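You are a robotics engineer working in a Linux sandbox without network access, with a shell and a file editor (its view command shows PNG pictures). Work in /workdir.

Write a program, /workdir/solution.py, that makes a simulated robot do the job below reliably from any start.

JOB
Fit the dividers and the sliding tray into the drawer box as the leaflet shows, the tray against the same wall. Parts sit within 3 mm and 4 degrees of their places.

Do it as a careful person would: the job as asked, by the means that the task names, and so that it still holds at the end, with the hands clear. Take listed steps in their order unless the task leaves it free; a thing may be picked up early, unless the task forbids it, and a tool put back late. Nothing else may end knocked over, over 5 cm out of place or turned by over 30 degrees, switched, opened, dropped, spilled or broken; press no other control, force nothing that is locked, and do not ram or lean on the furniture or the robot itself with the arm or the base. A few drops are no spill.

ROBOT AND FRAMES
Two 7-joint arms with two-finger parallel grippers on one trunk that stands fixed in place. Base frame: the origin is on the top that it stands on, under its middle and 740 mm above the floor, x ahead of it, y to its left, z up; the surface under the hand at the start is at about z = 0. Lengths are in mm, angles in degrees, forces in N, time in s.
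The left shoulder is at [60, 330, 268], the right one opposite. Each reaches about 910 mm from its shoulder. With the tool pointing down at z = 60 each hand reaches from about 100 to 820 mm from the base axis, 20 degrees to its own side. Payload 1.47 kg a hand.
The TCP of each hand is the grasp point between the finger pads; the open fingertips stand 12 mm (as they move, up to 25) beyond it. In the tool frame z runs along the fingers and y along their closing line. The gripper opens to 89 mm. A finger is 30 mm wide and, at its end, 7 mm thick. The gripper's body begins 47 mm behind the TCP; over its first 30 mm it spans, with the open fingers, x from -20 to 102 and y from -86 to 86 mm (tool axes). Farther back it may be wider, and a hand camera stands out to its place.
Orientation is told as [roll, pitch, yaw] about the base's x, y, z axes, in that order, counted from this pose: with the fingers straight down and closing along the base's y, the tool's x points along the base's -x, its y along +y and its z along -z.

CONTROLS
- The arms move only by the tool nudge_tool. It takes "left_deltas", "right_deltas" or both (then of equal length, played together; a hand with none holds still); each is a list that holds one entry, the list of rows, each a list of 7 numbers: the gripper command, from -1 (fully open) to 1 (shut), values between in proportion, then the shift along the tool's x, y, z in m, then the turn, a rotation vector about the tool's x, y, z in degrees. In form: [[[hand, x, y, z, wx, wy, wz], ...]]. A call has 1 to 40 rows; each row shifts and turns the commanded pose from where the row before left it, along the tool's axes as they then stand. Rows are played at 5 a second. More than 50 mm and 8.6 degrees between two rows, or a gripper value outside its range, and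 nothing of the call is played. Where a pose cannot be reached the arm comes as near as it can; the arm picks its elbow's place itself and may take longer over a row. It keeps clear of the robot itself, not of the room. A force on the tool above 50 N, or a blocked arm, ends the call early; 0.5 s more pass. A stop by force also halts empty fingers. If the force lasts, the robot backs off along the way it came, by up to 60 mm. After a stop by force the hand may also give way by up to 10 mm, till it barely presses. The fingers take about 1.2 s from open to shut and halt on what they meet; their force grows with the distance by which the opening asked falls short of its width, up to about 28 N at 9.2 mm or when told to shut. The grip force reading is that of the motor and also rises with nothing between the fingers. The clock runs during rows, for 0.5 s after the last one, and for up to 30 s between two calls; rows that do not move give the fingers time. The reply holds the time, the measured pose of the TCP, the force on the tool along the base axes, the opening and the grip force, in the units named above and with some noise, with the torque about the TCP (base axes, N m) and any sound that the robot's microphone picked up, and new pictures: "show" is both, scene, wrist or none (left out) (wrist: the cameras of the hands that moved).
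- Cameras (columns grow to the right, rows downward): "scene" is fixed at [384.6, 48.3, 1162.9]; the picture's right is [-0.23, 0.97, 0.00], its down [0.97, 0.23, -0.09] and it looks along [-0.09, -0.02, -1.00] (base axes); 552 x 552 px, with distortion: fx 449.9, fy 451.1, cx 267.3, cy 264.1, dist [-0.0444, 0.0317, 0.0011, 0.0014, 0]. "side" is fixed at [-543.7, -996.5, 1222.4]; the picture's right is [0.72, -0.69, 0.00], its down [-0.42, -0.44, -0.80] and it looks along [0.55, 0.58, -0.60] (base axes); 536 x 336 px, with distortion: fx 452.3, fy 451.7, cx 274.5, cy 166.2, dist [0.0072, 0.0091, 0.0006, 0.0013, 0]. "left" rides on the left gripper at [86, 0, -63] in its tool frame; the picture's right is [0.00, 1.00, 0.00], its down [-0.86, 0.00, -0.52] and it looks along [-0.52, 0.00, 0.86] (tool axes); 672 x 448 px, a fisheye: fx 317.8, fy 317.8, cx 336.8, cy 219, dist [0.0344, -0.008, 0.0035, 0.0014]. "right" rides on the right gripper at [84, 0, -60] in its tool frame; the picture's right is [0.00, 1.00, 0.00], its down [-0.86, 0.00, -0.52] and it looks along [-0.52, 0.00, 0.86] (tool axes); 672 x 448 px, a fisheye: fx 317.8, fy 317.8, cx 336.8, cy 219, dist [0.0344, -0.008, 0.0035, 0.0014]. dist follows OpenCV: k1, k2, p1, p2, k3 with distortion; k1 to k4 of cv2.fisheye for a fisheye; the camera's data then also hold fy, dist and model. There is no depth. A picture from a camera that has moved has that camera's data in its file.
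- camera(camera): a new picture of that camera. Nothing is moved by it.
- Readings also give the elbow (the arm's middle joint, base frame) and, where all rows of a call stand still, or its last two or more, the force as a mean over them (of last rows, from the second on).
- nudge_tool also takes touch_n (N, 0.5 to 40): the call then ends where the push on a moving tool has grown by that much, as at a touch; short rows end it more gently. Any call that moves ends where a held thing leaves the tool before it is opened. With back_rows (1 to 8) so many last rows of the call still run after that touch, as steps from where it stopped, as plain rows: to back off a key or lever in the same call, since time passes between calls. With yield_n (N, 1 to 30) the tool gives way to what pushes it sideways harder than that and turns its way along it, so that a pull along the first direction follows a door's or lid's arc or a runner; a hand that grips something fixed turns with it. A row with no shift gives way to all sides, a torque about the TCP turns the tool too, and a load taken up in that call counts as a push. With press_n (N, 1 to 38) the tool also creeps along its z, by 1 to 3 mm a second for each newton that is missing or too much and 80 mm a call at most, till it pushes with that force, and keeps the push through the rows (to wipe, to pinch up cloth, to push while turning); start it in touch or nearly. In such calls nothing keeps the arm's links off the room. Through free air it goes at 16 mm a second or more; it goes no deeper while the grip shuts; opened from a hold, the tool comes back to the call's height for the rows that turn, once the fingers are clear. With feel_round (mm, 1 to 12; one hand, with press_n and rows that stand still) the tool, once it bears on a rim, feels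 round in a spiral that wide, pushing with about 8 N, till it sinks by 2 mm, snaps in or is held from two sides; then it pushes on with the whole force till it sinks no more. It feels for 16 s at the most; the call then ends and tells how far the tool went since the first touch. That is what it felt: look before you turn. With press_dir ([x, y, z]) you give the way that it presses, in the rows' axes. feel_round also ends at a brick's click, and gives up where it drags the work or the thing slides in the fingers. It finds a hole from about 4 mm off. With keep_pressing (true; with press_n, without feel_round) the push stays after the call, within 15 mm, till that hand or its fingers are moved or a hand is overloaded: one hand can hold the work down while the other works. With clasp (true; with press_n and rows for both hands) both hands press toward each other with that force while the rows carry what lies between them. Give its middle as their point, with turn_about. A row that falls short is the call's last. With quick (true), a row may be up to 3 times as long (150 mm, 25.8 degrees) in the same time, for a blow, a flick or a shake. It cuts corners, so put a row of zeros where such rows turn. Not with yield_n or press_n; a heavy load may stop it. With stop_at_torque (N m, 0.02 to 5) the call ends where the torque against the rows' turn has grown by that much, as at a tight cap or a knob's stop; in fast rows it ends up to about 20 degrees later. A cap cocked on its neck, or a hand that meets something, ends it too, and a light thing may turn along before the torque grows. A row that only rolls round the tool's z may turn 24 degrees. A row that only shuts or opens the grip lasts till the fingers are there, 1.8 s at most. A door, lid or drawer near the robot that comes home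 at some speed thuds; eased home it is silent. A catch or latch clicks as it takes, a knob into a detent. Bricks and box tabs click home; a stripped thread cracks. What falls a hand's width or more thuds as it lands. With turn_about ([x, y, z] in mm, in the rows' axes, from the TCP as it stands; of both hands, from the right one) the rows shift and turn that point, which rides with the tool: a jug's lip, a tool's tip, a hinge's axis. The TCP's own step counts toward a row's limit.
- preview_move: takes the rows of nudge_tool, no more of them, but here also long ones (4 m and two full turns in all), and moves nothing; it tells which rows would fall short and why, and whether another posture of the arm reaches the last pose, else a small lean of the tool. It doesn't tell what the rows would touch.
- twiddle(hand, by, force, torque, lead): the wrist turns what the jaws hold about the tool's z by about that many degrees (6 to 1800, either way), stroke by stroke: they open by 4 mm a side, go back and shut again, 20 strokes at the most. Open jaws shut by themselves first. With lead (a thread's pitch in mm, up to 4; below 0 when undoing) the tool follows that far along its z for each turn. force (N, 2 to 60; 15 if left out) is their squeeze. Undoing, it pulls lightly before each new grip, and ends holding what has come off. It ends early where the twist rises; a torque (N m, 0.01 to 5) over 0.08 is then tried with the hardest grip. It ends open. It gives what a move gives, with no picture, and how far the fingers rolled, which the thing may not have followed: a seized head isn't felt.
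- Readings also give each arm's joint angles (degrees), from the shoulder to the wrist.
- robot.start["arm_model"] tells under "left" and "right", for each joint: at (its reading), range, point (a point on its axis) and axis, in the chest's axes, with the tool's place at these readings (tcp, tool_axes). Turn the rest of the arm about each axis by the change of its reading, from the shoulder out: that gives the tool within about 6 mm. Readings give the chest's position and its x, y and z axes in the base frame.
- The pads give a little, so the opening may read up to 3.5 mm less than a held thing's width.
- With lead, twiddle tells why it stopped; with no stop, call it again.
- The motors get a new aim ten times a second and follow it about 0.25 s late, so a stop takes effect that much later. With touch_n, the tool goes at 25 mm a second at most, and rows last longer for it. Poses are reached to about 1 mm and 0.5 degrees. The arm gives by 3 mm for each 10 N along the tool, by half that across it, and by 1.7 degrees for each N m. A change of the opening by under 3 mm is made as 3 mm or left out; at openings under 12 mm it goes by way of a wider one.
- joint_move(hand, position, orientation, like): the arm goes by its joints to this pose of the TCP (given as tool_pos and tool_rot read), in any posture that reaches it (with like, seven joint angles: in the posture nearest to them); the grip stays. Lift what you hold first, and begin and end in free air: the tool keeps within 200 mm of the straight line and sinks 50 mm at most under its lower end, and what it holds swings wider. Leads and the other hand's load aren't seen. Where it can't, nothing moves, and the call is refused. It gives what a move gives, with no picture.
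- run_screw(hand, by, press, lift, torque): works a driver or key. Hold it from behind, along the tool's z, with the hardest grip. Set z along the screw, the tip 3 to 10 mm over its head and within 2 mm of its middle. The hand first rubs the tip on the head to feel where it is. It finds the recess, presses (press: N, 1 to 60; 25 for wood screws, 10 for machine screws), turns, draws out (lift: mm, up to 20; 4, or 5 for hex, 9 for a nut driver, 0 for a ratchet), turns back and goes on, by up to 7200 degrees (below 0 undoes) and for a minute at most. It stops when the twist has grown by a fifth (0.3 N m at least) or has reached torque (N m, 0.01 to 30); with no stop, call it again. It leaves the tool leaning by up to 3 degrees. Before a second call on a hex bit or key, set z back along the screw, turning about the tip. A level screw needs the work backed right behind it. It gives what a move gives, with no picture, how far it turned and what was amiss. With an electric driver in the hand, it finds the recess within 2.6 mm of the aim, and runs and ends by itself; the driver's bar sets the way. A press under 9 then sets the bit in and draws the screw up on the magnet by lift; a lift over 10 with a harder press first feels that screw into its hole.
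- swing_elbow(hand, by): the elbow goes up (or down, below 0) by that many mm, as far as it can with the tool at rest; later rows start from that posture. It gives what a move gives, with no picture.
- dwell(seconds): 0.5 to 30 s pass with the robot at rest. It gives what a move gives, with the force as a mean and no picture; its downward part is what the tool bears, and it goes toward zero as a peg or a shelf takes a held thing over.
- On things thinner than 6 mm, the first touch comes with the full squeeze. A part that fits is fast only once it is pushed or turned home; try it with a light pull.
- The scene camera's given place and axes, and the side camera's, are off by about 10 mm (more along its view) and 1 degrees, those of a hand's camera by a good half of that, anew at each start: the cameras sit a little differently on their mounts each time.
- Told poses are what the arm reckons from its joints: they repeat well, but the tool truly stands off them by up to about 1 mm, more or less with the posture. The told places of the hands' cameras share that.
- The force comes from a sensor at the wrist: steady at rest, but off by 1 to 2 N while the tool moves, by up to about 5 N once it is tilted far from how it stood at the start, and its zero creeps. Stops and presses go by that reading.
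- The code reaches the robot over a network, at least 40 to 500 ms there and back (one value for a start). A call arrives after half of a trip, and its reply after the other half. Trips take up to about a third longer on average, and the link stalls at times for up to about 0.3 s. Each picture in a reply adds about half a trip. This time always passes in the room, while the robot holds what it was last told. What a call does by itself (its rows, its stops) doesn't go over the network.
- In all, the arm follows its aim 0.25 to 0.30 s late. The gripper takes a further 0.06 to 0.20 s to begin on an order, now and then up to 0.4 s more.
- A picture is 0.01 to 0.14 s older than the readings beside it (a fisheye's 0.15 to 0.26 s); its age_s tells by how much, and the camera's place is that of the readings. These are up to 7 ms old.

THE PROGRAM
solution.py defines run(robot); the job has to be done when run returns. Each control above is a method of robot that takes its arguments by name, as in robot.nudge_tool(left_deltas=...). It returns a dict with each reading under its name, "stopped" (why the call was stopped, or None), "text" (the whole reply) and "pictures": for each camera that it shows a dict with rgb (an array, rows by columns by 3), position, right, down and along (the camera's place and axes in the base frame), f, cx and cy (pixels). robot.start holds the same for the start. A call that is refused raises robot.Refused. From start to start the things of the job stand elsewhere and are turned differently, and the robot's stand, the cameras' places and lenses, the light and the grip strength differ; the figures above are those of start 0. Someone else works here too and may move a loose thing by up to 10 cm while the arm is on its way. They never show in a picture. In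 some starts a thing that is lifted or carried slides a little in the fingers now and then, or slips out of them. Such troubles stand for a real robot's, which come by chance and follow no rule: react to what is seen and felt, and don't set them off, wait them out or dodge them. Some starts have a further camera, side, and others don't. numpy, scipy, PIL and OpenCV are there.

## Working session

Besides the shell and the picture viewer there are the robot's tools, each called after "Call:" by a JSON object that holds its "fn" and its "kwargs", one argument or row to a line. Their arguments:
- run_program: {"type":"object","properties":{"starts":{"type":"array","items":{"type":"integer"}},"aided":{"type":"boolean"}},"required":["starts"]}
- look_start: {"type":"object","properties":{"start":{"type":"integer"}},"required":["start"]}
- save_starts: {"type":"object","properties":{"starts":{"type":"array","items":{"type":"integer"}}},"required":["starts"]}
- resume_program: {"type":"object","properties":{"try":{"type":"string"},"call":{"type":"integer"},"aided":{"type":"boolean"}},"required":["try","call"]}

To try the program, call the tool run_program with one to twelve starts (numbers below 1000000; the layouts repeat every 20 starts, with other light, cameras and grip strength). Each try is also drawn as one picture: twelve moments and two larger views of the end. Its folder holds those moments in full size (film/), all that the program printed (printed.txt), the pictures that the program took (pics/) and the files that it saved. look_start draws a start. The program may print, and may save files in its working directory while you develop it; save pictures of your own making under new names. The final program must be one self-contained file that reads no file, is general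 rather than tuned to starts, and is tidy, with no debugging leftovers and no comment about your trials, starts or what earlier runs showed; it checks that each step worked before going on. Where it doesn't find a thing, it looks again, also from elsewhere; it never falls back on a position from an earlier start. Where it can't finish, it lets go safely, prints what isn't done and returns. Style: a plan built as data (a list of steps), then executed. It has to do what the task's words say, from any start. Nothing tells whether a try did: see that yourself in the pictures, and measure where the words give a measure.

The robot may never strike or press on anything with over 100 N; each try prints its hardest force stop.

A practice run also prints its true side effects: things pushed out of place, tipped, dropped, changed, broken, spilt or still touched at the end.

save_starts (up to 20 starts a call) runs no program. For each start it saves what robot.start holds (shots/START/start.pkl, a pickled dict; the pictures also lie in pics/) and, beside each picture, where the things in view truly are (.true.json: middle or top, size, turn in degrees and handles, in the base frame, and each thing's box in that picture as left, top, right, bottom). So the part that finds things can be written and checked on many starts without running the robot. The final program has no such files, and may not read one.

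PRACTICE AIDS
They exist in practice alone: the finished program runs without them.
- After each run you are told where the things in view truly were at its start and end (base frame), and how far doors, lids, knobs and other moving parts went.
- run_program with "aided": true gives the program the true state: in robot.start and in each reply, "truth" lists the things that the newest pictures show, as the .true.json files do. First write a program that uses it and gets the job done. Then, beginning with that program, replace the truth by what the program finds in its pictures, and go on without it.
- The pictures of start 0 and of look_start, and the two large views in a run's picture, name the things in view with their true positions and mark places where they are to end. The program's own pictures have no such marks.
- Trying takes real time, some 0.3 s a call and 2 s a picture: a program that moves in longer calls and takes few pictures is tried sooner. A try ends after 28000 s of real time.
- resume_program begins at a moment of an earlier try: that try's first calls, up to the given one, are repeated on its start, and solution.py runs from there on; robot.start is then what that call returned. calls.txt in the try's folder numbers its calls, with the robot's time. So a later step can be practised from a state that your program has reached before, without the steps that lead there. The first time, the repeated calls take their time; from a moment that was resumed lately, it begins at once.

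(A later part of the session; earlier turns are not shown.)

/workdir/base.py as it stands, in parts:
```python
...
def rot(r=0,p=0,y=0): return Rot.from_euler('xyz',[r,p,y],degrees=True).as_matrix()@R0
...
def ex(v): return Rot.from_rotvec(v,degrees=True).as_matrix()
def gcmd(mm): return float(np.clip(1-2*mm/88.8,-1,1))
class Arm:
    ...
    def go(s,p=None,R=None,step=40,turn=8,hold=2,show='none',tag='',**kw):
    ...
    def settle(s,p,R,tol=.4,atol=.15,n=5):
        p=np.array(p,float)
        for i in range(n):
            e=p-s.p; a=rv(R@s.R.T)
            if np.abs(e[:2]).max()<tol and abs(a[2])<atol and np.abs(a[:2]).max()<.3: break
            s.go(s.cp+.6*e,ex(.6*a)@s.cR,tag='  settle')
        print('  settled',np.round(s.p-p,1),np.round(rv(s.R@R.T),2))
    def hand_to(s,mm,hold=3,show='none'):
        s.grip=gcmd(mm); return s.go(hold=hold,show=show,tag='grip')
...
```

View /workdir/tmp/b.png

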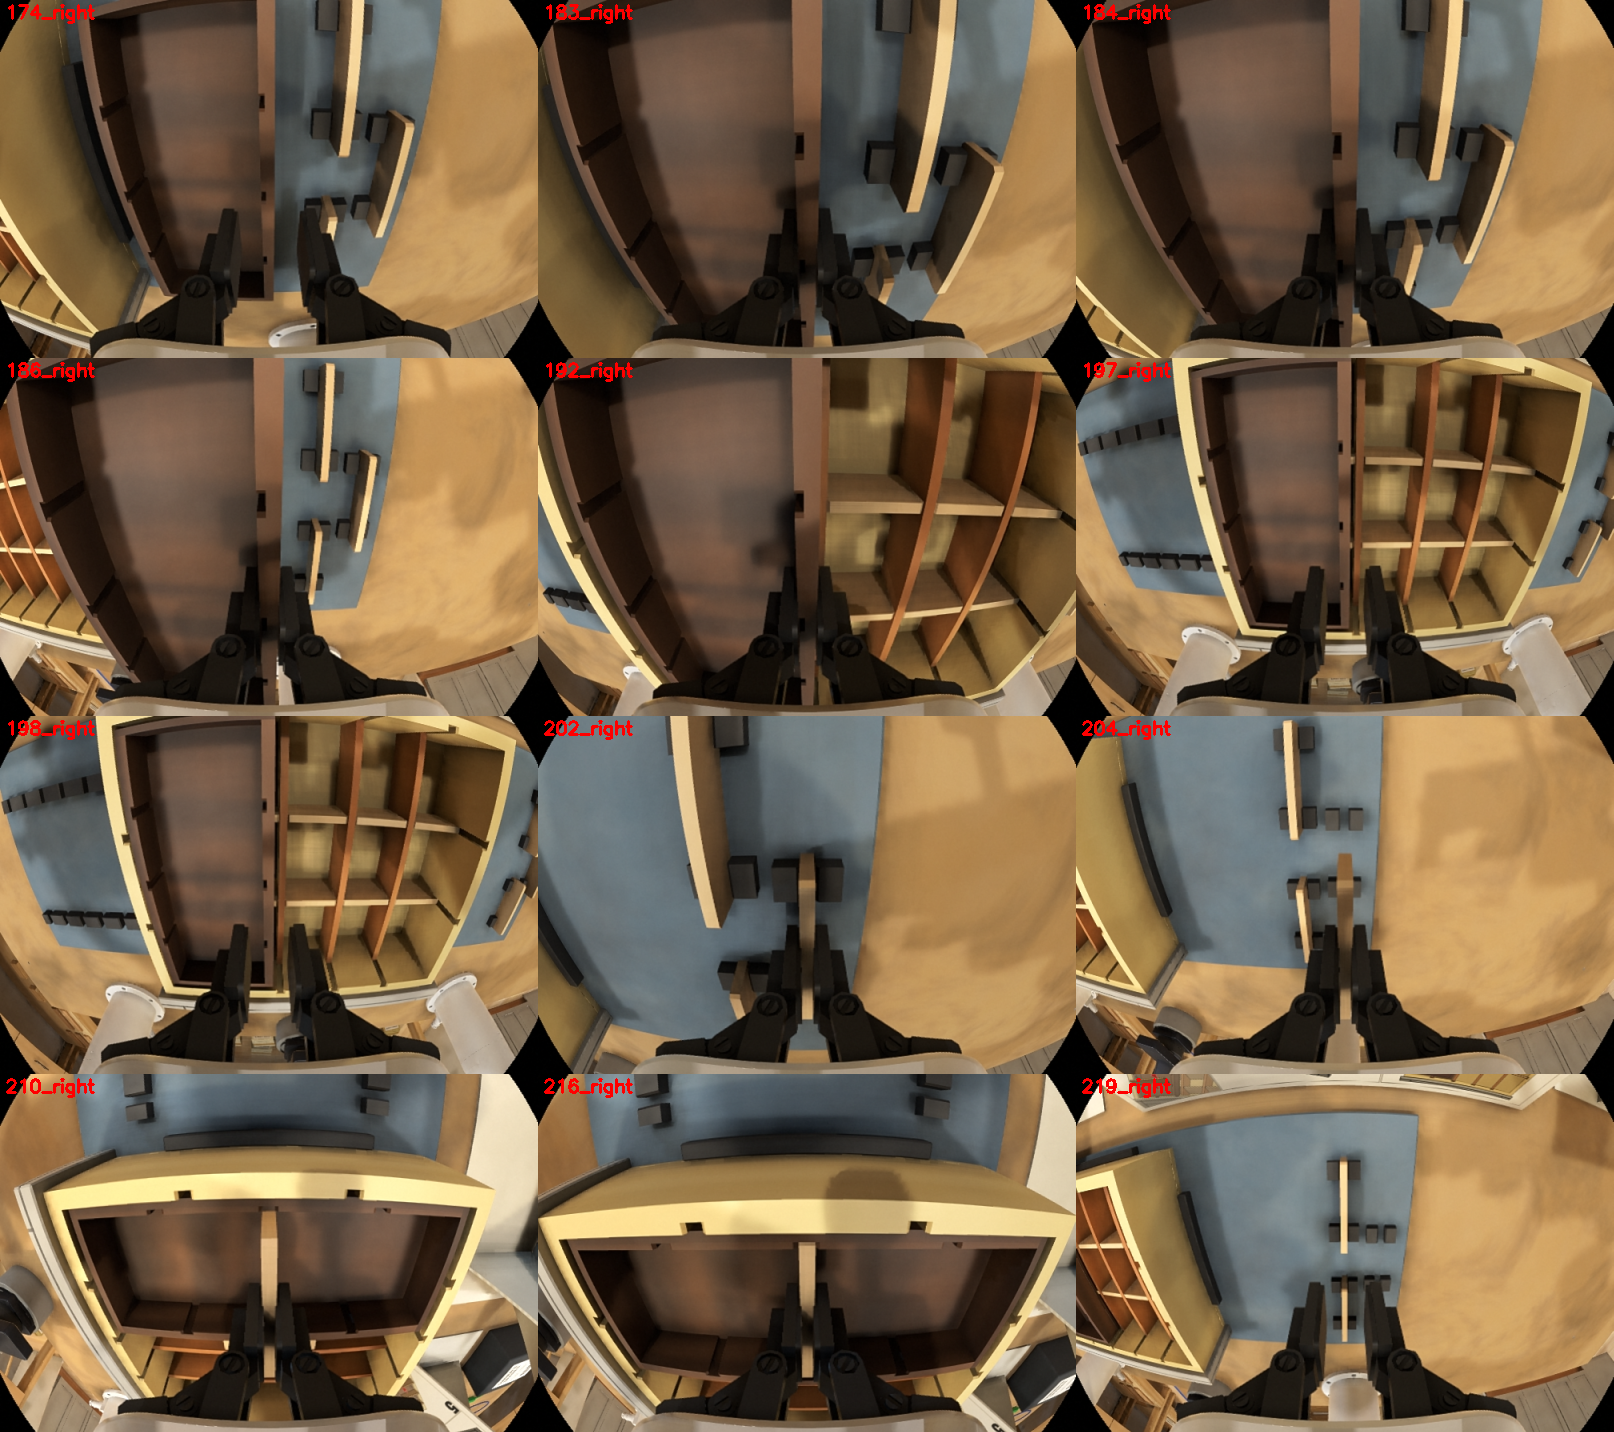

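```bash
cd /workdir; cat base.py > solution.py; cat >> solution.py <<'EOF'
def near(r,name,p):
    T=[t for t in r['truth'] if t['name']==name]
    return min(T,key=lambda t:np.linalg.norm(np.array(t['centre'])-p)) if T else None
def rel(A,name,tag):
    t=near(A.r,name,A.p)
    if t: print('  REL',tag,name,np.round(A.R.T@(np.array(t['centre'])-A.p),1),t['yaw'],t['tilt'],t['foot_top_z'],'gap',A.gap,A.r[A.hand+'_grasp_force'])
    else: print('  REL',tag,name,'not seen',A.gap)
def run(robot):
    L=Arm(robot,'left'); R=Arm(robot,'right')
    T=robot.start['truth']
    get=lambda n:[np.array(t['centre']) for t in T if t['name']==n]
    box=get('drawer box')[0]+[9.5,0,0]; box[2]=0
    for A,s in ((L,1),(R,-1)):
        j=A.r[A.hand+'_joint angles'][6]
        d=s*(1 if j<0 else -1)
        A.go(None,rot(0,0,90*d),turn=22,hold=0); A.go([400,s*250,330],rot(0,0,180),show='wrist')
    R.go([330,-420,300])
    def calib(A,s):
        A.go(box+[45,0,215],rot(0,0,180),show='wrist',tag='cal')
        A.go(box+[45,0,150],rot(0,0,180),show='wrist',tag='cal')
        A.go(box+[0,-65*s,150],rot(0,0,180-90*s),show='wrist',tag='cal')
        A.go(box+[0,-65*s,215],rot(0,0,180-90*s),show='wrist',tag='cal')
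    calib(L,1)
    def divider(A,name,src,dst,yaw,g,top,half,rim,floor):
        z=top+25-g
        A.grip=gcmd(20 if g>12 else 14)
        A.go([src[0]+half-80,src[1],190],rot(0,0,180),hold=0)
        A.go([src[0]+half-80,src[1],top+60],show='wrist',tag='look')
        t=near(A.r,name,np.array([src[0],src[1],30])); print('  SRC',t)
        src=np.array(t['centre'])
        if t['tilt']>5: return
        Rg=rot(0,0,180+(t['yaw']+90)%180-90)
        A.go([src[0],src[1],top+32],Rg)
        r=A.go(A.cp+[0,0,z-top-32],step=5,touch_n=4)
        A.grip=1; A.go(hold=3)
        dz=A.p[2]-12; off=src[0]-A.p[0]
        A.go(A.cp+[0,0,25],step=8,hold=0)
        A.go([src[0],src[1],125+dz],show='wrist',tag='lift'); rel(A,name,'lift')
        Rt=rot(0,0,yaw); d=np.array([dst[0],dst[1],0])-Rt[:,0]*off
        A.go(d+[0,0,125+dz],Rt,hold=0)
        A.go(d+[0,0,rim+6+dz],Rt,show='wrist',tag='hover'); rel(A,name,'hover')
        if A.gap<3:
            A.hand_to(14); A.go([A.cp[0],A.cp[1],190],show='both'); return
        A.settle(d+[0,0,rim+6+dz],Rt,n=2,tol=.5,atol=.25)
        r=A.go([A.cp[0],A.cp[1],dz+floor-5],step=4,touch_n=8,tag='down')
        print('  BOTTOM',A.p[2]-dz-floor)
        A.hand_to(14,2)
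        A.go([A.cp[0],A.cp[1],190],show='wrist',tag='after'); print('  END',near(A.r,name,d+[0,0,50]))
    for src,dx in zip(sorted(get('long divider'),key=lambda c:c[1]),(-40,40)):
        divider(L,'long divider',src,box+[dx,0,0],90,20,57,144,108,20)
    cs=sorted(get('cross divider'),key=lambda c:-c[1])
    for src,dy,g in zip(cs,(-28,28,-84,84),(20,20,20,8)):
        divider(L,'cross divider',src,box+[0,dy,0],180,g,57,124,108,20)
    L.go([330,450,300])
    R.grip=-1
    calib(R,-1)
    c=get('sliding tray')[0]
    R.go([c[0]+40,c[1]-20,215],rot(0,0,180),show='wrist',tag='traylook')
    R.grip=gcmd(26)
    for k in range(3):
        t=near(R.r,'sliding tray',c); print('  SRC',t)
        yaw=(t['yaw']+180)%180-90; c=np.array(t['centre']); Rg=rot(0,0,180+yaw)
        g=c+ex([0,0,yaw])@[0,-48,0]
        R.go([g[0],g[1],85],Rg,show='wrist',tag='traynear')
        if np.linalg.norm(near(R.r,'sliding tray',c)['centre']-c)<2: break
    R.go(R.cp+[0,0,48+25-24-85],step=5,touch_n=4)
    R.grip=1; R.go(hold=3,show='wrist',tag='traygrip'); dz=R.p[2]-12; rel(R,'sliding tray','grip')
    R.go(R.cp+[0,0,25],step=8,hold=0)
    R.go([R.cp[0],R.cp[1],125+dz],show='wrist',tag='lift'); rel(R,'sliding tray','lift')
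    R.go(box+[0,88-48-6,125+dz],rot(0,0,180),show='wrist',tag='hover'); rel(R,'sliding tray','hover')
    R.go(R.cp+[0,0,-65],step=5,touch_n=5)
    print('  BOTTOM',R.p[2]-dz-65)
    R.go(R.cp+[0,0,1.0],hold=0)
    R.go(R.cp+[0,10,0],step=1,touch_n=3)
    R.go(R.cp+[0,0,-3],step=1,touch_n=3)
    R.hand_to(20)
    R.go([R.cp[0],R.cp[1],190],show='wrist',tag='after')
    t=near(R.r,'sliding tray',box); print('  END',t)
    tc=np.array(t['centre'])
    for src,dx in zip(sorted(get('tray divider'),key=lambda c:c[1]),(0,58.5,-58.5)):
        divider(R,'tray divider',src,tc+[dx,0,0],270,16,42,46.5,101,70)
    R.go(box+[45,0,215],rot(0,0,180),show='wrist',tag='final')
    R.go([330,-420,300],rot(0,0,180),show='scene')
EOF
cp solution.py proto_aided.py
```

```text
(no output)
```

Call:
{"fn": "run_program", "kwargs": {
  "starts": [0,2,3,5,7,9,10,12,14,15,17,18],
  "aided": true
}}

```text
start 0: the program ran to its end; ended at 302 s after 144 calls; force stops 0; side effects: none; picture: runs/006_start0/film.png
truly, at the start (base frame, mm): long divider middle [371.0, 393.0, 35.0], turned 0.0 degrees; long divider middle [371.0, 501.0, 35.0], turned 0.0 degrees; cross divider middle [371.0, 321.0, 35.0], turned 0.0 degrees; cross divider middle [371.0, 357.0, 35.0], turned 0.0 degrees; cross divider middle [371.0, 429.0, 35.0], turned 0.0 degrees; cross divider middle [371.0, 465.0, 35.0], turned 0.0 degrees; sliding tray middle [371.0, -121.0, 30.0], turned -90.0 degrees; tray divider middle [301.0, -214.0, 27.0], turned 0.0 degrees; tray divider middle [441.0, -214.0, 27.0], turned 0.0 degrees; tray divider middle [371.0, -254.0, 27.0], turned 0.0 degrees; drawer box middle [371.0, 124.0, 62.0], turned -90.0 degrees; drawer kit board middle [371.0, 124.0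, 13.0], turned -90.0 degrees; carton leaflet middle [676.0, 295.0, 133.0], turned 90.0 degrees
truly, at the end (base frame, mm): long divider middle [341.0, 124.0, 43.0], turned -90.0 degrees; long divider middle [421.0, 124.0, 43.0], turned -90.0 degrees; cross divider middle [381.0, 208.0, 43.0], turned 0.0 degrees; cross divider middle [380.0, 40.0, 43.0], turned 0.0 degrees; cross divider middle [381.0, 152.0, 43.0], turned 0.0 degrees; cross divider middle [381.0, 96.0, 43.0], turned 0.0 degrees; sliding tray middle [379.0, 212.0, 83.0], turned -90.0 degrees; tray divider middle [438.0, 213.0, 85.0], turned 90.0 degrees; tray divider middle [321.0, 212.0, 85.0], turned 90.0 degrees; tray divider middle [380.0, 212.0, 85.0], turned 90.0 degrees; drawer box middle [371.0, 124.0, 62.0], turned -90.0 degrees; drawer leaflet middle [639.0, -222.0, 133.0], turned -91.0 degrees; drawer kit board middle [371.0, 124.0, 13.0], turned -90.0 degrees; carton leaflet middle [676.0, 295.0, 133.0], turned 90.0 degrees
rr [ 0.6 -0.7  0.3] [ 0.2 -0.1  0. ] f [ 0.2  0.2 -0.2] tq [-0.01  0.04  0.02] gap 20.0 t 273.0  
  SRC {'name': 'tray divider', 'centre': [441.0, -214.0, 27.0], 'size': [93.0, 6.0, 30.0], 'yaw': 0.0, 'tilt': 0, 'foot_top_z': [12.0, 42.0]}
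 r to [ 441. -214.   74.] err [ 0.7 -0.5 -0.6] [ 0.2 -0.1  0. ] f [ 0.5  0.  -0.1] tq [0.   0.07 0.02] gap 20.0 t 274.4  
 r to [ 441. -214.   51.] err [ 0.7 -0.4 -0.3] [ 0.2 -0.1  0. ] f [ 0.   0.2 -0.3] tq [-0.02  0.    0.02] gap 20.0 t 276.4  
 r to [ 441. -214.   51.] err [ 0.7 -0.4 -0.3] [ 0.2 -0.1  0. ] f [0.3 0.4 0. ] tq [-0.04  0.04  0.03] gap 6.0 t 278.4  
 r to [ 441. -214.   76.] err [ 1.  -0.5 -0.2] [ 0.2 -0.1  0. ] f [ 0.4  0.1 -0.3] tq [0.   0.06 0.02] gap 6.0 t 279.8  
lift r to [ 441.  -214.   163.7] err [ 0.2  0.1 -0.2] [ 0.2 -0.1  0. ] f [ 0.3 -0.3 -0.3] tq [0.05 0.05 0.03] gap 6.0 t 281.4  
  REL lift tray divider [-1.2  0.2 23.5] 0.0 0 [125.0, 155.0] gap 6.0 27.5
 r to [322.5 212.7 163.7] err [ 0.9 -0.6 -0.8] [-0.2 -0.3  0.1] f [ 0.3  0.3 -0.1] tq [-0.04  0.04  0.01] gap 6.0 t 284.4  
hover r to [322.5 212.7 145.7] err [ 0.6 -0.5 -0.9] [-0.1 -0.2  0. ] f [ 0.5 -0.1 -0.2] tq [0.02 0.08 0.02] gap 6.0 t 285.6  
  REL hover tray divider [-1.2 -0.2 23.8] 90.0 0 [106.0, 136.0] gap 6.0 27.3
  settle r to [322.1 213.  146.2] err [ 0.9 -0.8 -1.3] [-0.16 -0.32  0.  ] f [ 0.8  0.  -0.2] tq [0.02 0.12 0.03] gap 6.0 t 286.8  
  settle r to [321.8 213.3 146.7] err [ 0.8 -0.4 -0.9] [0.08 0.16 0.  ] f [ 0.4 -0.2 -0.2] tq [0.05 0.07 0.02] gap 6.0 t 288.0  
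  settled [0.1 0.2 0.1] [0.2 0.4 0. ]
down r to [321.8 213.3 103.7] err [-0.2  0.1  5. ] [-0.02  0.16  0.  ] f [ 0.6 -0.2  1. ] tq [-0.03  0.08  0.02] gap 6.0 t 291.1 stopped in row 13 (right hand): the force on the tool changed by as much as was asked; the commanded pose now lies on the row's line, as far along as the tool got 
  BOTTOM 0.0
grip r to [321.6 213.4 108.7] err [0. 0. 0.] [0. 0. 0.] f [ 0.8  0.  -0.1] tq [0.01 0.13 0.02] gap 14.0 t 292.6  
after r to [321.6 213.4 190. ] err [-0.3 -0.3  0.2] [ 0.1  0.  -0. ] f [ 0.2  0.2 -0.3] tq [-0.02  0.04  0.02] gap 14.0 t 294.2  
  END {'name': 'tray divider', 'centre': [321.0, 212.0, 85.0], 'size': [93.0, 6.0, 30.0], 'yaw': 90.0, 'tilt': 0, 'foot_top_z': [70.0, 100.0]}
final r to [425.5 124.  215. ] err [-0.1 -0.3 -0.3] [ 0.2 -0.1  0.2] f [ 0.7 -0.1 -0.4] tq [0.02 0.12 0.02] gap 14.0 t 297.6  
 r to [ 330. -420.  300.] err [-0.9 -1.7 -0.5] [ 0.2 -0.1  0.2] f [ 0.7 -0.1 -0.2] tq [0.03 0.11 0.02] gap 14.0 t 301.5

start 2: the program ran to its end; ended at 315 s after 145 calls; force stops 0; side effects: none; picture: runs/006_start2/film.png
truly, at the start (base frame, mm): long divider middle [371.0, 343.0, 35.0], turned 0.0 degrees; long divider middle [371.0, 451.0, 35.0], turned 0.0 degrees; cross divider middle [371.0, 271.0, 35.0], turned 0.0 degrees; cross divider middle [371.0, 307.0, 35.0], turned 0.0 degrees; cross divider middle [371.0, 379.0, 35.0], turned 0.0 degrees; cross divider middle [371.0, 415.0, 35.0], turned 0.0 degrees; sliding tray middle [371.0, -171.0, 30.0], turned -90.0 degrees; tray divider middle [301.0, -264.0, 27.0], turned 0.0 degrees; tray divider middle [441.0, -264.0, 27.0], turned 0.0 degrees; tray divider middle [371.0, -304.0, 27.0], turned 0.0 degrees; drawer box middle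 [371.0, 74.0, 62.0], turned -90.0 degrees; drawer kit board middle [371.0, 74.0, 13.0], turned -90.0 degrees; carton leaflet middle [676.0, 245.0, 133.0], turned 90.0 degrees; drawer leaflet middle [656.0, -278.0, 133.0], turned -91.0 degrees
truly, at the end (base frame, mm): long divider middle [341.0, 74.0, 43.0], turned -90.0 degrees; long divider middle [421.0, 74.0, 43.0], turned -90.0 degrees; cross divider middle [381.0, 158.0, 43.0], turned 0.0 degrees; cross divider middle [381.0, -10.0, 43.0], turned 0.0 degrees; cross divider middle [381.0, 102.0, 43.0], turned 0.0 degrees; cross divider middle [381.0, 46.0, 43.0], turned 0.0 degrees; sliding tray middle [381.0, 162.0, 83.0], turned -90.0 degrees; tray divider middle [439.0, 162.0, 85.0], turned 90.0 degrees; tray divider middle [323.0, 162.0, 85.0], turned 90.0 degrees; tray divider middle [381.0, 161.0, 85.0], turned 90.0 degrees; drawer leaflet middle [656.0, -278.0, 133.0], turned -91.0 degrees
0], 'size': [93.0, 6.0, 30.0], 'yaw': 90.0, 'tilt': 0, 'foot_top_z': [70.0, 100.0]}
 r to [ 407.5 -264.   190. ] err [ 1.   0.  -0.1] [-0.   0.3  0.1] f [-0.5  0.2 -0.4] tq [-0.04 -0.06  0.01] gap 19.9 t 285.9  
look r to [ 407.5 -264.   102. ] err [ 0.7  0.5 -0.2] [-0.1  0.4  0.2] f [-0.1  0.  -0.1] tq [ 0.   -0.02  0.02] gap 19.9 t 287.6  
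  SRC {'name': 'tray divider', 'centre': [441.0, -264.0, 27.0], 'size': [93.0, 6.0, 30.0], 'yaw': 0.0, 'tilt': 0, 'foot_top_z': [12.0, 42.0]}
 r to [ 441. -264.   74.] err [ 1.1  0.1 -0.3] [-0.1  0.4  0.2] f [-0.1 -0.1 -0.3] tq [ 0.   -0.01  0.02] gap 19.9 t 289.2  
 r to [ 441. -264.   51.] err [ 0.7  0.  -0.4] [-0.1  0.3  0.2] f [ 0.   0.1 -0.1] tq [-0.02  0.01  0.02] gap 19.9 t 291.3  
 r to [ 441. -264.   51.] err [ 0.7  0.  -0.4] [-0.1  0.3  0.2] f [-0.1  0.   0.2] tq [-0.01  0.    0.02] gap 6.1 t 293.5  
 r to [ 441. -264.   76.] err [ 1.   0.1 -0.1] [-0.1  0.3  0.2] f [-0.3 -0.2 -0.5] tq [ 0.03 -0.04  0.01] gap 6.1 t 295.0  
lift r to [ 441.  -264.   163.6] err [1.2 0.3 0.1] [-0.1  0.3  0.2] f [ 0.  -0.1 -0.2] tq [0.01 0.   0.01] gap 6.1 t 296.7  
  REL lift tray divider [-1.1  0.3 23.7] 0.0 0 [125.0, 155.0] gap 6.1 27.1
 r to [322.5 162.7 163.6] err [ 0.1 -0.1  0. ] [0.1 0.1 0. ] f [ 0.2  0.2 -0.3] tq [-0.02  0.03  0.01] gap 6.1 t 299.9  
hover r to [322.5 162.7 145.6] err [-0.4  0.2  0.4] [0.  0.1 0. ] f [-0.2 -0.1 -0.1] tq [ 0.01 -0.02  0.02] gap 6.1 t 301.2  
  REL hover tray divider [-0.9 -0.1 25. ] 90.0 0 [106.0, 137.0] gap 6.1 27.1
  settled [-0.4  0.2  0.4] [0.  0.1 0. ]
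down r to [322.5 162.7 103.6] err [-0.1  0.1  6.4] [-0.4 -0.1 -0.1] f [-0.3  0.4  0.9] tq [-0.05 -0.07  0.02] gap 6.1 t 304.4 stopped in row 12 (right hand): the force on the tool changed by as much as was asked; the commanded pose now lies on the row's line, as far along as the tool got 
  BOTTOM 1.4000000000000057
grip r to [322.4 162.8 110. ] err [0. 0. 0.] [0. 0. 0.] f [-0.2  0.2 -0.1] tq [-0.03 -0.03  0.02] gap 14.1 t 305.9  
after r to [322.4 162.8 190. ] err [ 0.1 -0.2 -0.1] [0. 0. 0.] f [-0.2  0.  -0.2] tq [-0.01 -0.04  0.02] gap 14.1 t 307.4  
  END {'name': 'tray divider', 'centre': [323.0, 162.0, 85.0], 'size': [93.0, 6.0, 30.0], 'yaw': 90.0, 'tilt': 0, 'foot_top_z': [70.0, 100.0]}
final r to [425.5  74.  215. ] err [ 0.5  0.1 -0.1] [0.1 0.1 0.1] f [-0.6  0.1 -0.2] tq [-0.02 -0.08  0.01] gap 14.1 t 311.0  
 r to [ 330. -420.  300.] err [ 1.5 -0.4 -0.9] [0.1 0.2 0.2] f [-0.4 -0.1 -0.2] tq [ 0.02 -0.05  0.02] gap 14.1 t 314.8

start 3: the program ran to its end; ended at 308 s after 147 calls; force stops 0; side effects: none; picture: runs/006_start3/film.png
truly, at the start (base frame, mm): long divider middle [371.0, 193.0, 35.0], turned 0.0 degrees; long divider middle [371.0, 301.0, 35.0], turned 0.0 degrees; cross divider middle [371.0, 121.0, 35.0], turned 0.0 degrees; cross divider middle [371.0, 157.0, 35.0], turned 0.0 degrees; cross divider middle [371.0, 229.0, 35.0], turned 0.0 degrees; cross divider middle [371.0, 265.0, 35.0], turned 0.0 degrees; sliding tray middle [371.0, -321.0, 30.0], turned -90.0 degrees; tray divider middle [301.0, -414.0, 27.0], turned 0.0 degrees; tray divider middle [441.0, -414.0, 27.0], turned 0.0 degrees; tray divider middle [371.0, -454.0, 27.0], turned 0.0 degrees; drawer box middle [371.0, -76.0, 62.0], turned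 -90.0 degrees; drawer kit board middle [371.0, -76.0, 13.0], turned -90.0 degrees; drawer leaflet middle [648.0, -405.0, 133.0], turned -88.0 degrees; carton leaflet middle [676.0, 95.0, 133.0], turned 90.0 degrees
truly, at the end (base frame, mm): long divider middle [341.0, -76.0, 43.0], turned -90.0 degrees; long divider middle [421.0, -76.0, 43.0], turned -90.0 degrees; cross divider middle [381.0, 8.0, 43.0], turned 0.0 degrees; cross divider middle [381.0, -160.0, 43.0], turned 0.0 degrees; cross divider middle [381.0, -48.0, 43.0], turned 0.0 degrees; cross divider middle [381.0, -104.0, 43.0], turned 0.0 degrees; sliding tray middle [382.0, 12.0, 83.0], turned -90.0 degrees; tray divider middle [440.0, 12.0, 85.0], turned 90.0 degrees; tray divider middle [324.0, 13.0, 85.0], turned 90.0 degrees; tray divider middle [382.0, 12.0, 85.0], turned 90.0 degrees; drawer leaflet middle [648.0, -405.0, 133.0], turned -88.0 degrees; drawer box middle [371.0, -76.0, 62.0], turned -90.0 degrees
4  0.7  0.3] tq [-0.11 -0.04  0.  ] gap 20.0 t 279.9  
  SRC {'name': 'tray divider', 'centre': [441.0, -414.0, 27.0], 'size': [93.0, 6.0, 30.0], 'yaw': 0.0, 'tilt': 0, 'foot_top_z': [12.0, 42.0]}
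 r to [ 441. -414.   74.] err [ 1.7 -1.2  0.7] [-0.1  0.4  0.2] f [-0.1  0.3  0.3] tq [-0.05  0.01  0.01] gap 20.0 t 281.4  
 r to [ 441. -414.   51.] err [ 1.5 -1.   0.7] [-0.1  0.4  0.2] f [-0.2  0.3  0.3] tq [-0.04  0.    0.01] gap 20.0 t 283.4  
 r to [ 441. -414.   51.] err [ 1.5 -0.5  0.6] [0.1 0.4 0.1] f [0.3 3.  0.2] tq [ 0.01  0.02 -0.04] gap 6.1 t 285.4  
 r to [ 441. -414.   76.] err [ 1.3 -1.1  1.1] [-0.1  0.3  0.2] f [-0.2  0.3  0.1] tq [-0.04  0.01 -0.01] gap 6.1 t 286.9  
lift r to [ 441.  -414.   164.6] err [ 1.6 -1.1  0.8] [-0.1  0.4  0.2] f [-0.4  0.5  0.2] tq [-0.07 -0.02  0.  ] gap 6.1 t 288.5  
  REL lift tray divider [-1.4 -0.1 24.4] 0.0 0 [126.0, 156.0] gap 6.1 27.5
 r to [323.5  13.5 164.6] err [-0.2 -1.1  1.2] [0.1 0.2 0.4] f [-0.1  0.6  0.3] tq [-0.06  0.01  0.01] gap 6.1 t 291.6  
hover r to [323.5  13.5 146.6] err [-0.1 -1.3  0.6] [0.1 0.2 0.2] f [-0.1  0.4  0.2] tq [-0.06  0.01  0.01] gap 6.1 t 292.8  
  REL hover tray divider [-1.2 -0.3 24.2] 90.0 1 [107.0, 138.0] gap 6.1 27.0
  settle r to [323.6  14.3 146.2] err [-0.1 -2.   1.1] [0.16 0.32 0.32] f [-0.1  0.3  0.2] tq [-0.03  0.01  0.01] gap 6.1 t 294.1  
  settle r to [323.6  15.  145.8] err [ 0.1 -1.1  0.5] [-0.28  0.24 -0.06] f [-0.3  0.5  0.2] tq [-0.07 -0.02  0.  ] gap 6.1 t 295.3  
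  settled [ 0.2  0.4 -0.3] [-0.4  0.  -0.3]
down r to [323.6  15.  104.6] err [ 0.3 -0.9  4.8] [-0.28  0.24 -0.06] f [-0.5  0.3  1.1] tq [-0.07 -0.01  0.01] gap 6.1 t 298.4 stopped in row 13 (right hand): the force on the tool changed by as much as was asked; the commanded pose now lies on the row's line, as far along as the tool got 
  BOTTOM -0.19999999999998863
grip r to [323.9  14.1 109.4] err [0.  0.1 0. ] [ 0.  -0.   0.1] f [-0.3  0.6  0. ] tq [-0.08 -0.02  0.01] gap 14.1 t 299.8  
after r to [323.9  14.1 190. ] err [-0.3 -0.2  0.2] [0. 0. 0.] f [-0.2  0.5  0.4] tq [-0.06  0.    0.  ] gap 14.1 t 301.4  
  END {'name': 'tray divider', 'centre': [324.0, 13.0, 85.0], 'size': [93.0, 6.0, 30.0], 'yaw': 90.0, 'tilt': 0, 'foot_top_z': [70.0, 100.0]}
final r to [425.5 -76.  215. ] err [ 0.2 -0.1 -0.2] [-0.2  0.1  0.1] f [-0.3  0.4  0.3] tq [-0.06 -0.01  0.  ] gap 14.1 t 304.9  
 r to [ 330. -420.  300.] err [ 0.5 -0.3 -0.5] [ 0.1 -0.1  0.2] f [-0.2  0.6  0.2] tq [-0.07  0.    0.01] gap 14.1 t 308.0

start 5: the program ran to its end; ended at 314 s after 146 calls; force stops 0; side effects: none; picture: runs/006_start5/film.png
truly, at the start (base frame, mm): long divider middle [371.0, 343.0, 35.0], turned 0.0 degrees; long divider middle [371.0, 451.0, 35.0], turned 0.0 degrees; cross divider middle [371.0, 271.0, 35.0], turned 0.0 degrees; cross divider middle [371.0, 307.0, 35.0], turned 0.0 degrees; cross divider middle [371.0, 379.0, 35.0], turned 0.0 degrees; cross divider middle [371.0, 415.0, 35.0], turned 0.0 degrees; sliding tray middle [371.0, -171.0, 30.0], turned -90.0 degrees; tray divider middle [301.0, -264.0, 27.0], turned 0.0 degrees; tray divider middle [441.0, -264.0, 27.0], turned 0.0 degrees; tray divider middle [371.0, -304.0, 27.0], turned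 0.0 degrees; drawer box middle [371.0, 74.0, 62.0], turned -90.0 degrees; drawer kit board middle [371.0, 74.0, 13.0], turned -90.0 degrees; drawer leaflet middle [644.0, -264.0, 133.0], turned -89.0 degrees
truly, at the end (base frame, mm): long divider middle [341.0, 74.0, 43.0], turned -90.0 degrees; long divider middle [370.0, 451.0, 35.0], turned 0.0 degrees; cross divider middle [381.0, 158.0, 43.0], turned 0.0 degrees; cross divider middle [381.0, -10.0, 43.0], turned 0.0 degrees; cross divider middle [381.0, 102.0, 43.0], turned 0.0 degrees; cross divider middle [381.0, 46.0, 43.0], turned 0.0 degrees; sliding tray middle [380.0, 162.0, 83.0], turned -90.0 degrees; tray divider middle [438.0, 162.0, 85.0], turned 90.0 degrees; tray divider middle [321.0, 162.0, 85.0], turned 90.0 degrees; tray divider middle [380.0, 162.0, 85.0], turned 90.0 degrees; drawer leaflet middle [644.0, -264.0, 133.0], turned -89.0 degrees
0. ] [-0.1  0.  -0.1] f [ 0.3 -0.1 -0.1] tq [ 0.02  0.03 -0.01] gap 19.9 t 284.9  
  SRC {'name': 'tray divider', 'centre': [441.0, -264.0, 27.0], 'size': [93.0, 6.0, 30.0], 'yaw': 0.0, 'tilt': 0, 'foot_top_z': [12.0, 42.0]}
 r to [ 441. -264.   74.] err [-0.2 -0.1 -0.6] [-0.1  0.  -0.1] f [ 0.1 -0.1 -0.1] tq [ 0.01  0.01 -0.01] gap 19.9 t 287.3  
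 r to [ 441. -264.   51.] err [0.2 0.3 0.4] [-0.1  0.  -0.1] f [ 0.3  0.  -0.1] tq [0.   0.02 0.  ] gap 19.9 t 289.4  
 r to [ 441. -264.   51.] err [0.3 0.3 0.4] [-0.1  0.  -0.1] f [ 0.2 -0.1  0. ] tq [ 0.01  0.01 -0.01] gap 6.1 t 291.5  
 r to [ 441. -264.   76.] err [-0.5  0.2 -0.4] [-0.1  0.   0. ] f [ 0.2 -0.1 -0.3] tq [0.01 0.01 0.  ] gap 6.1 t 292.9  
lift r to [ 441.  -264.   164.4] err [-0.6  0.3  0.4] [-0.1  0.  -0.1] f [ 0.1 -0.2 -0.1] tq [ 0.04  0.   -0.01] gap 6.1 t 294.6  
  REL lift tray divider [-0.4  0.3 24.8] 0.0 0 [125.0, 155.0] gap 6.1 26.7
 r to [321.5 162.3 164.4] err [ 0.  -0.4 -0.3] [ 0.2  0.1 -0.2] f [ 0.2 -0.1 -0.5] tq [0.02 0.01 0.  ] gap 6.1 t 297.8  
hover r to [321.5 162.3 146.4] err [-0.2 -0.8  0.4] [0.3 0.1 0.2] f [ 0.2 -0.2 -0.1] tq [0.03 0.02 0.  ] gap 6.1 t 299.1  
  REL hover tray divider [-0.6 -0.3 24.8] 90.0 0 [107.0, 138.0] gap 6.1 27.6
  settle r to [321.6 162.8 146.2] err [ 0.5 -0.3  0.4] [ 0.18 -0.34 -0.18] f [ 0.1 -0.1  0. ] tq [0.02 0.   0.  ] gap 6.1 t 300.5  
  settle r to [321.3 162.7 146. ] err [-0.6  0.1  0.1] [-0.02  0.12  0.14] f [ 0.3  0.  -0.1] tq [ 0.01  0.04 -0.01] gap 6.1 t 301.8  
  settled [-0.8  0.5 -0.3] [-0.2  0.3  0.2]
down r to [321.3 162.7 104.4] err [-0.2  0.4 34.5] [0.28 0.02 0.14] f [0.4 0.5 0.8] tq [0.03 0.   0.  ] gap 6.1 t 303.4 stopped in row 5 (right hand): the force on the tool changed by as much as was asked; the commanded pose now lies on the row's line, as far along as the tool got 
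  BOTTOM 29.5
grip r to [321.1 163.1 138.9] err [ 0.1 -0.2 -1.2] [-0.   0.1 -0.1] f [ 0.  -0.1  0. ] tq [ 0.03 -0.01  0.  ] gap 14.1 t 304.9  
after r to [321.1 163.1 190. ] err [-0.3 -0.1 -0.8] [-0.   0.  -0.1] f [ 0.3 -0.2  0. ] tq [ 0.03  0.03 -0.01] gap 14.1 t 306.4  
  END {'name': 'tray divider', 'centre': [321.0, 162.0, 85.0], 'size': [93.0, 6.0, 30.0], 'yaw': 90.0, 'tilt': 0, 'foot_top_z': [70.0, 100.0]}
final r to [425.5  74.  215. ] err [-0.2 -0.8 -0.6] [ 0.  -0.1  0. ] f [ 0.2 -0.2  0. ] tq [ 0.04  0.01 -0.01] gap 14.1 t 310.0  
 r to [ 330. -420.  300.] err [-1.5 -0.5 -0.2] [ 0.1 -0.1  0. ] f [0.2 0.  0.1] tq [ 0.    0.02 -0.01] gap 14.1 t 313.8

start 7: the program ran to its end; ended at 353 s after 147 calls; force stops 3, the hardest at 50 N; side effects: tea drawer was pushed out of place; picture: runs/006_start7/film.png
truly, at the start (base frame, mm): long divider middle [371.0, 343.0, 35.0], turned 0.0 degrees; long divider middle [371.0, 451.0, 35.0], turned 0.0 degrees; cross divider middle [371.0, 271.0, 35.0], turned 0.0 degrees; cross divider middle [371.0, 307.0, 35.0], turned 0.0 degrees; cross divider middle [371.0, 379.0, 35.0], turned 0.0 degrees; cross divider middle [371.0, 415.0, 35.0], turned 0.0 degrees; sliding tray middle [371.0, -171.0, 30.0], turned -90.0 degrees; tray divider middle [301.0, -264.0, 27.0], turned 0.0 degrees; tray divider middle [441.0, -264.0, 27.0], turned 0.0 degrees; tray divider middle [371.0, -304.0, 27.0], turned 0.0 degrees; drawer box middle [371.0, 74.0, 62.0], turned -90.0 degrees; drawer kit board middle [371.0, 74.0, 13.0], turned -90.0 degrees; carton leaflet middle [676.0, 245.0, 133.0], turned 90.0 degrees; drawer leaflet middle [649.0, -270.0, 133.0], turned -90.0 degrees
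truly, at the end (base frame, mm): long divider middle [342.0, 182.0, 57.0], turned -61.0 degrees; long divider middle [411.0, 221.0, 57.0], turned -61.0 degrees; cross divider middle [249.0, 416.0, 35.0], turned 15.0 degrees; cross divider middle [229.0, 503.0, 30.0], turned 15.0 degrees; cross divider middle [363.0, 226.0, 57.0], turned 29.0 degrees; cross divider middle [390.0, 177.0, 57.0], turned 29.0 degrees; sliding tray middle [214.0, 531.0, 49.0], turned -73.0 degrees; tray divider middle [211.0, 538.0, 66.0], turned 106.0 degrees; tray divider middle [474.0, -77.0, 27.0], turned 15.0 degrees; tray divider middle [324.0, 161.0, 94.0], turned 90.0 degrees; drawer box middle [368.0, 197.0, 76.0], turned -61.0 degrees; drawer kit board middle [319.0, 230.0, 13.0], turned -75.0 degrees; drawer leaflet middle [681.0, -274.0, 133.0], turned -89.0 degrees
6 -0.2  0.1] tq [ 0.03 -0.08 -0.01] gap 19.6 t 319.2  
  SRC {'name': 'tray divider', 'centre': [417.0, -134.0, 27.0], 'size': [93.0, 6.0, 30.0], 'yaw': 15.0, 'tilt': 0, 'foot_top_z': [12.0, 42.0]}
 r to [ 417. -134.   74.] err [-0.4  0.6 -0.1] [0.17 0.15 0.3 ] f [-0.3  0.   0.2] tq [ 0.   -0.04 -0.01] gap 19.6 t 321.8  
 r to [ 417. -134.   51.] err [0.1 0.3 0.1] [0.17 0.15 0.3 ] f [-0.3  0.   0. ] tq [ 0.01 -0.04  0.  ] gap 19.6 t 324.1  
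 r to [ 417. -134.   51.] err [ 0.3 -0.2  0.1] [-0.03  0.1   0.3 ] f [ 0.9 -2.  -0.1] tq [-0.08 -0.08  0.02] gap 6.0 t 326.5  
 r to [ 417. -134.   76.] err [-0.5  0.2 -0.2] [0.1  0.03 0.  ] f [ 0.   0.  -0.1] tq [0. 0. 0.] gap 6.0 t 328.2  
lift r to [ 417.  -134.   164.1] err [-0.4  0.  -0.3] [0.1  0.03 0.  ] f [-0.2  0.  -0.3] tq [ 0.01 -0.04  0.  ] gap 6.0 t 330.1  
  REL lift tray divider [-0.6 -0.1 23.8] 15.0 0 [125.0, 155.0] gap 6.0 27.6
 r to [323.5 161.3 164.1] err [-0.5  0.3  0. ] [-0.1  0.   0. ] f [-0.3  0.1  0. ] tq [ 0.   -0.04  0.  ] gap 6.0 t 333.2  
hover r to [323.5 161.3 146.1] err [-0.5  0.2  0.3] [-0.1  0.  -0.1] f [ 0.   0.  -0.5] tq [0.01 0.   0.  ] gap 6.0 t 334.7  
  REL hover tray divider [-0.5  0.  24.4] 90.0 0 [107.0, 138.0] gap 6.0 27.2
  settle r to [323.8 161.2 145.9] err [-0.8  0.3  0.6] [-0.16  0.   -0.16] f [-0.1 -0.1 -0.4] tq [ 0.03 -0.01  0.  ] gap 6.0 t 336.4  
  settle r to [324.1 161.1 145.7] err [-1.   0.6 -0.3] [-0.22  0.   -0.22] f [-0.1 -0.1 -0.3] tq [ 0.03 -0.01 -0.01] gap 6.0 t 337.9  
  settled [-0.4  0.4 -0.7] [-0.1  0.  -0.1]
down r to [324.1 161.1 104.1] err [-0.1  0.4 13.8] [-0.12 -0.1  -0.22] f [ 0.3 -0.3  0.3] tq [ 0.1  -0.02 -0.01] gap 6.0 t 340.9 stopped in row 10 (right hand): the force on the tool changed by as much as was asked; the commanded pose now lies on the row's line, as far along as the tool got 
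  BOTTOM 8.800000000000011
grip r to [324.  161.5 117.9] err [-0.3 -0.1 -0.1] [0.1 0.  0.3] f [ 0.  -0.1 -0.5] tq [ 0.02  0.01 -0.01] gap 14.0 t 342.8  
after r to [324.  161.5 190. ] err [-0.5 -0.7  0.2] [0.1 0.  0.3] f [-0.3 -0.1  0.1] tq [ 0.03 -0.05 -0.01] gap 14.0 t 344.5  
  END {'name': 'tray divider', 'centre': [324.0, 161.0, 94.0], 'size': [93.0, 6.0, 30.0], 'yaw': 90.0, 'tilt': 0, 'foot_top_z': [79.0, 109.0]}
final r to [425.5  74.  215. ] err [-0.3  0.1  0.3] [0.3 0.  0.4] f [-0.3 -0.3  0.1] tq [ 0.05 -0.05 -0.01] gap 14.0 t 348.4  
 r to [ 330. -420.  300.] err [ 3.2 -1.  -1.6] [0.2 0.  0.4] f [-0.2 -0.1  0. ] tq [ 0.02 -0.03 -0.01] gap 14.0 t 352.5

start 9: the program ran to its end; ended at 339 s after 140 calls; force stops 0; side effects: none; picture: runs/006_start9/film.png
truly, at the start (base frame, mm): long divider middle [371.0, 293.0, 35.0], turned 0.0 degrees; long divider middle [371.0, 401.0, 35.0], turned 0.0 degrees; cross divider middle [371.0, 221.0, 35.0], turned 0.0 degrees; cross divider middle [371.0, 257.0, 35.0], turned 0.0 degrees; cross divider middle [371.0, 329.0, 35.0], turned 0.0 degrees; cross divider middle [371.0, 365.0, 35.0], turned 0.0 degrees; sliding tray middle [371.0, -221.0, 30.0], turned -90.0 degrees; tray divider middle [301.0, -314.0, 27.0], turned 0.0 degrees; tray divider middle [441.0, -314.0, 27.0], turned 0.0 degrees; tray divider middle [371.0, -354.0, 27.0], turned 0.0 degrees; drawer box middle [371.0, 24.0, 62.0], turned -90.0 degrees; drawer kit board middle [371.0, 24.0, 13.0], turned -90.0 degrees; drawer leaflet middle [652.0, -305.0, 133.0], turned -91.0 degrees
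truly, at the end (base frame, mm): long divider middle [341.0, 24.0, 43.0], turned -90.0 degrees; long divider middle [421.0, 24.0, 43.0], turned -90.0 degrees; cross divider middle [381.0, 108.0, 43.0], turned 0.0 degrees; cross divider middle [381.0, -60.0, 43.0], turned 0.0 degrees; cross divider middle [381.0, 52.0, 43.0], turned 0.0 degrees; cross divider middle [381.0, -4.0, 43.0], turned 0.0 degrees; sliding tray middle [381.0, 112.0, 83.0], turned -90.0 degrees; tray divider middle [439.0, 111.0, 85.0], turned 90.0 degrees; tray divider middle [323.0, 112.0, 85.0], turned 90.0 degrees; tray divider middle [381.0, 112.0, 85.0], turned 90.0 degrees; drawer leaflet middle [652.0, -305.0, 133.0], turned -91.0 degrees
1] f [-0.1 -0.2  0.3] tq [ 0.02 -0.02 -0.01] gap 19.9 t 305.8  
look r to [ 407.5 -314.   102. ] err [ 0.4  1.5 -0.3] [0.2 0.1 0.1] f [-0.1  0.  -0.1] tq [ 0.   -0.02  0.  ] gap 19.9 t 307.6  
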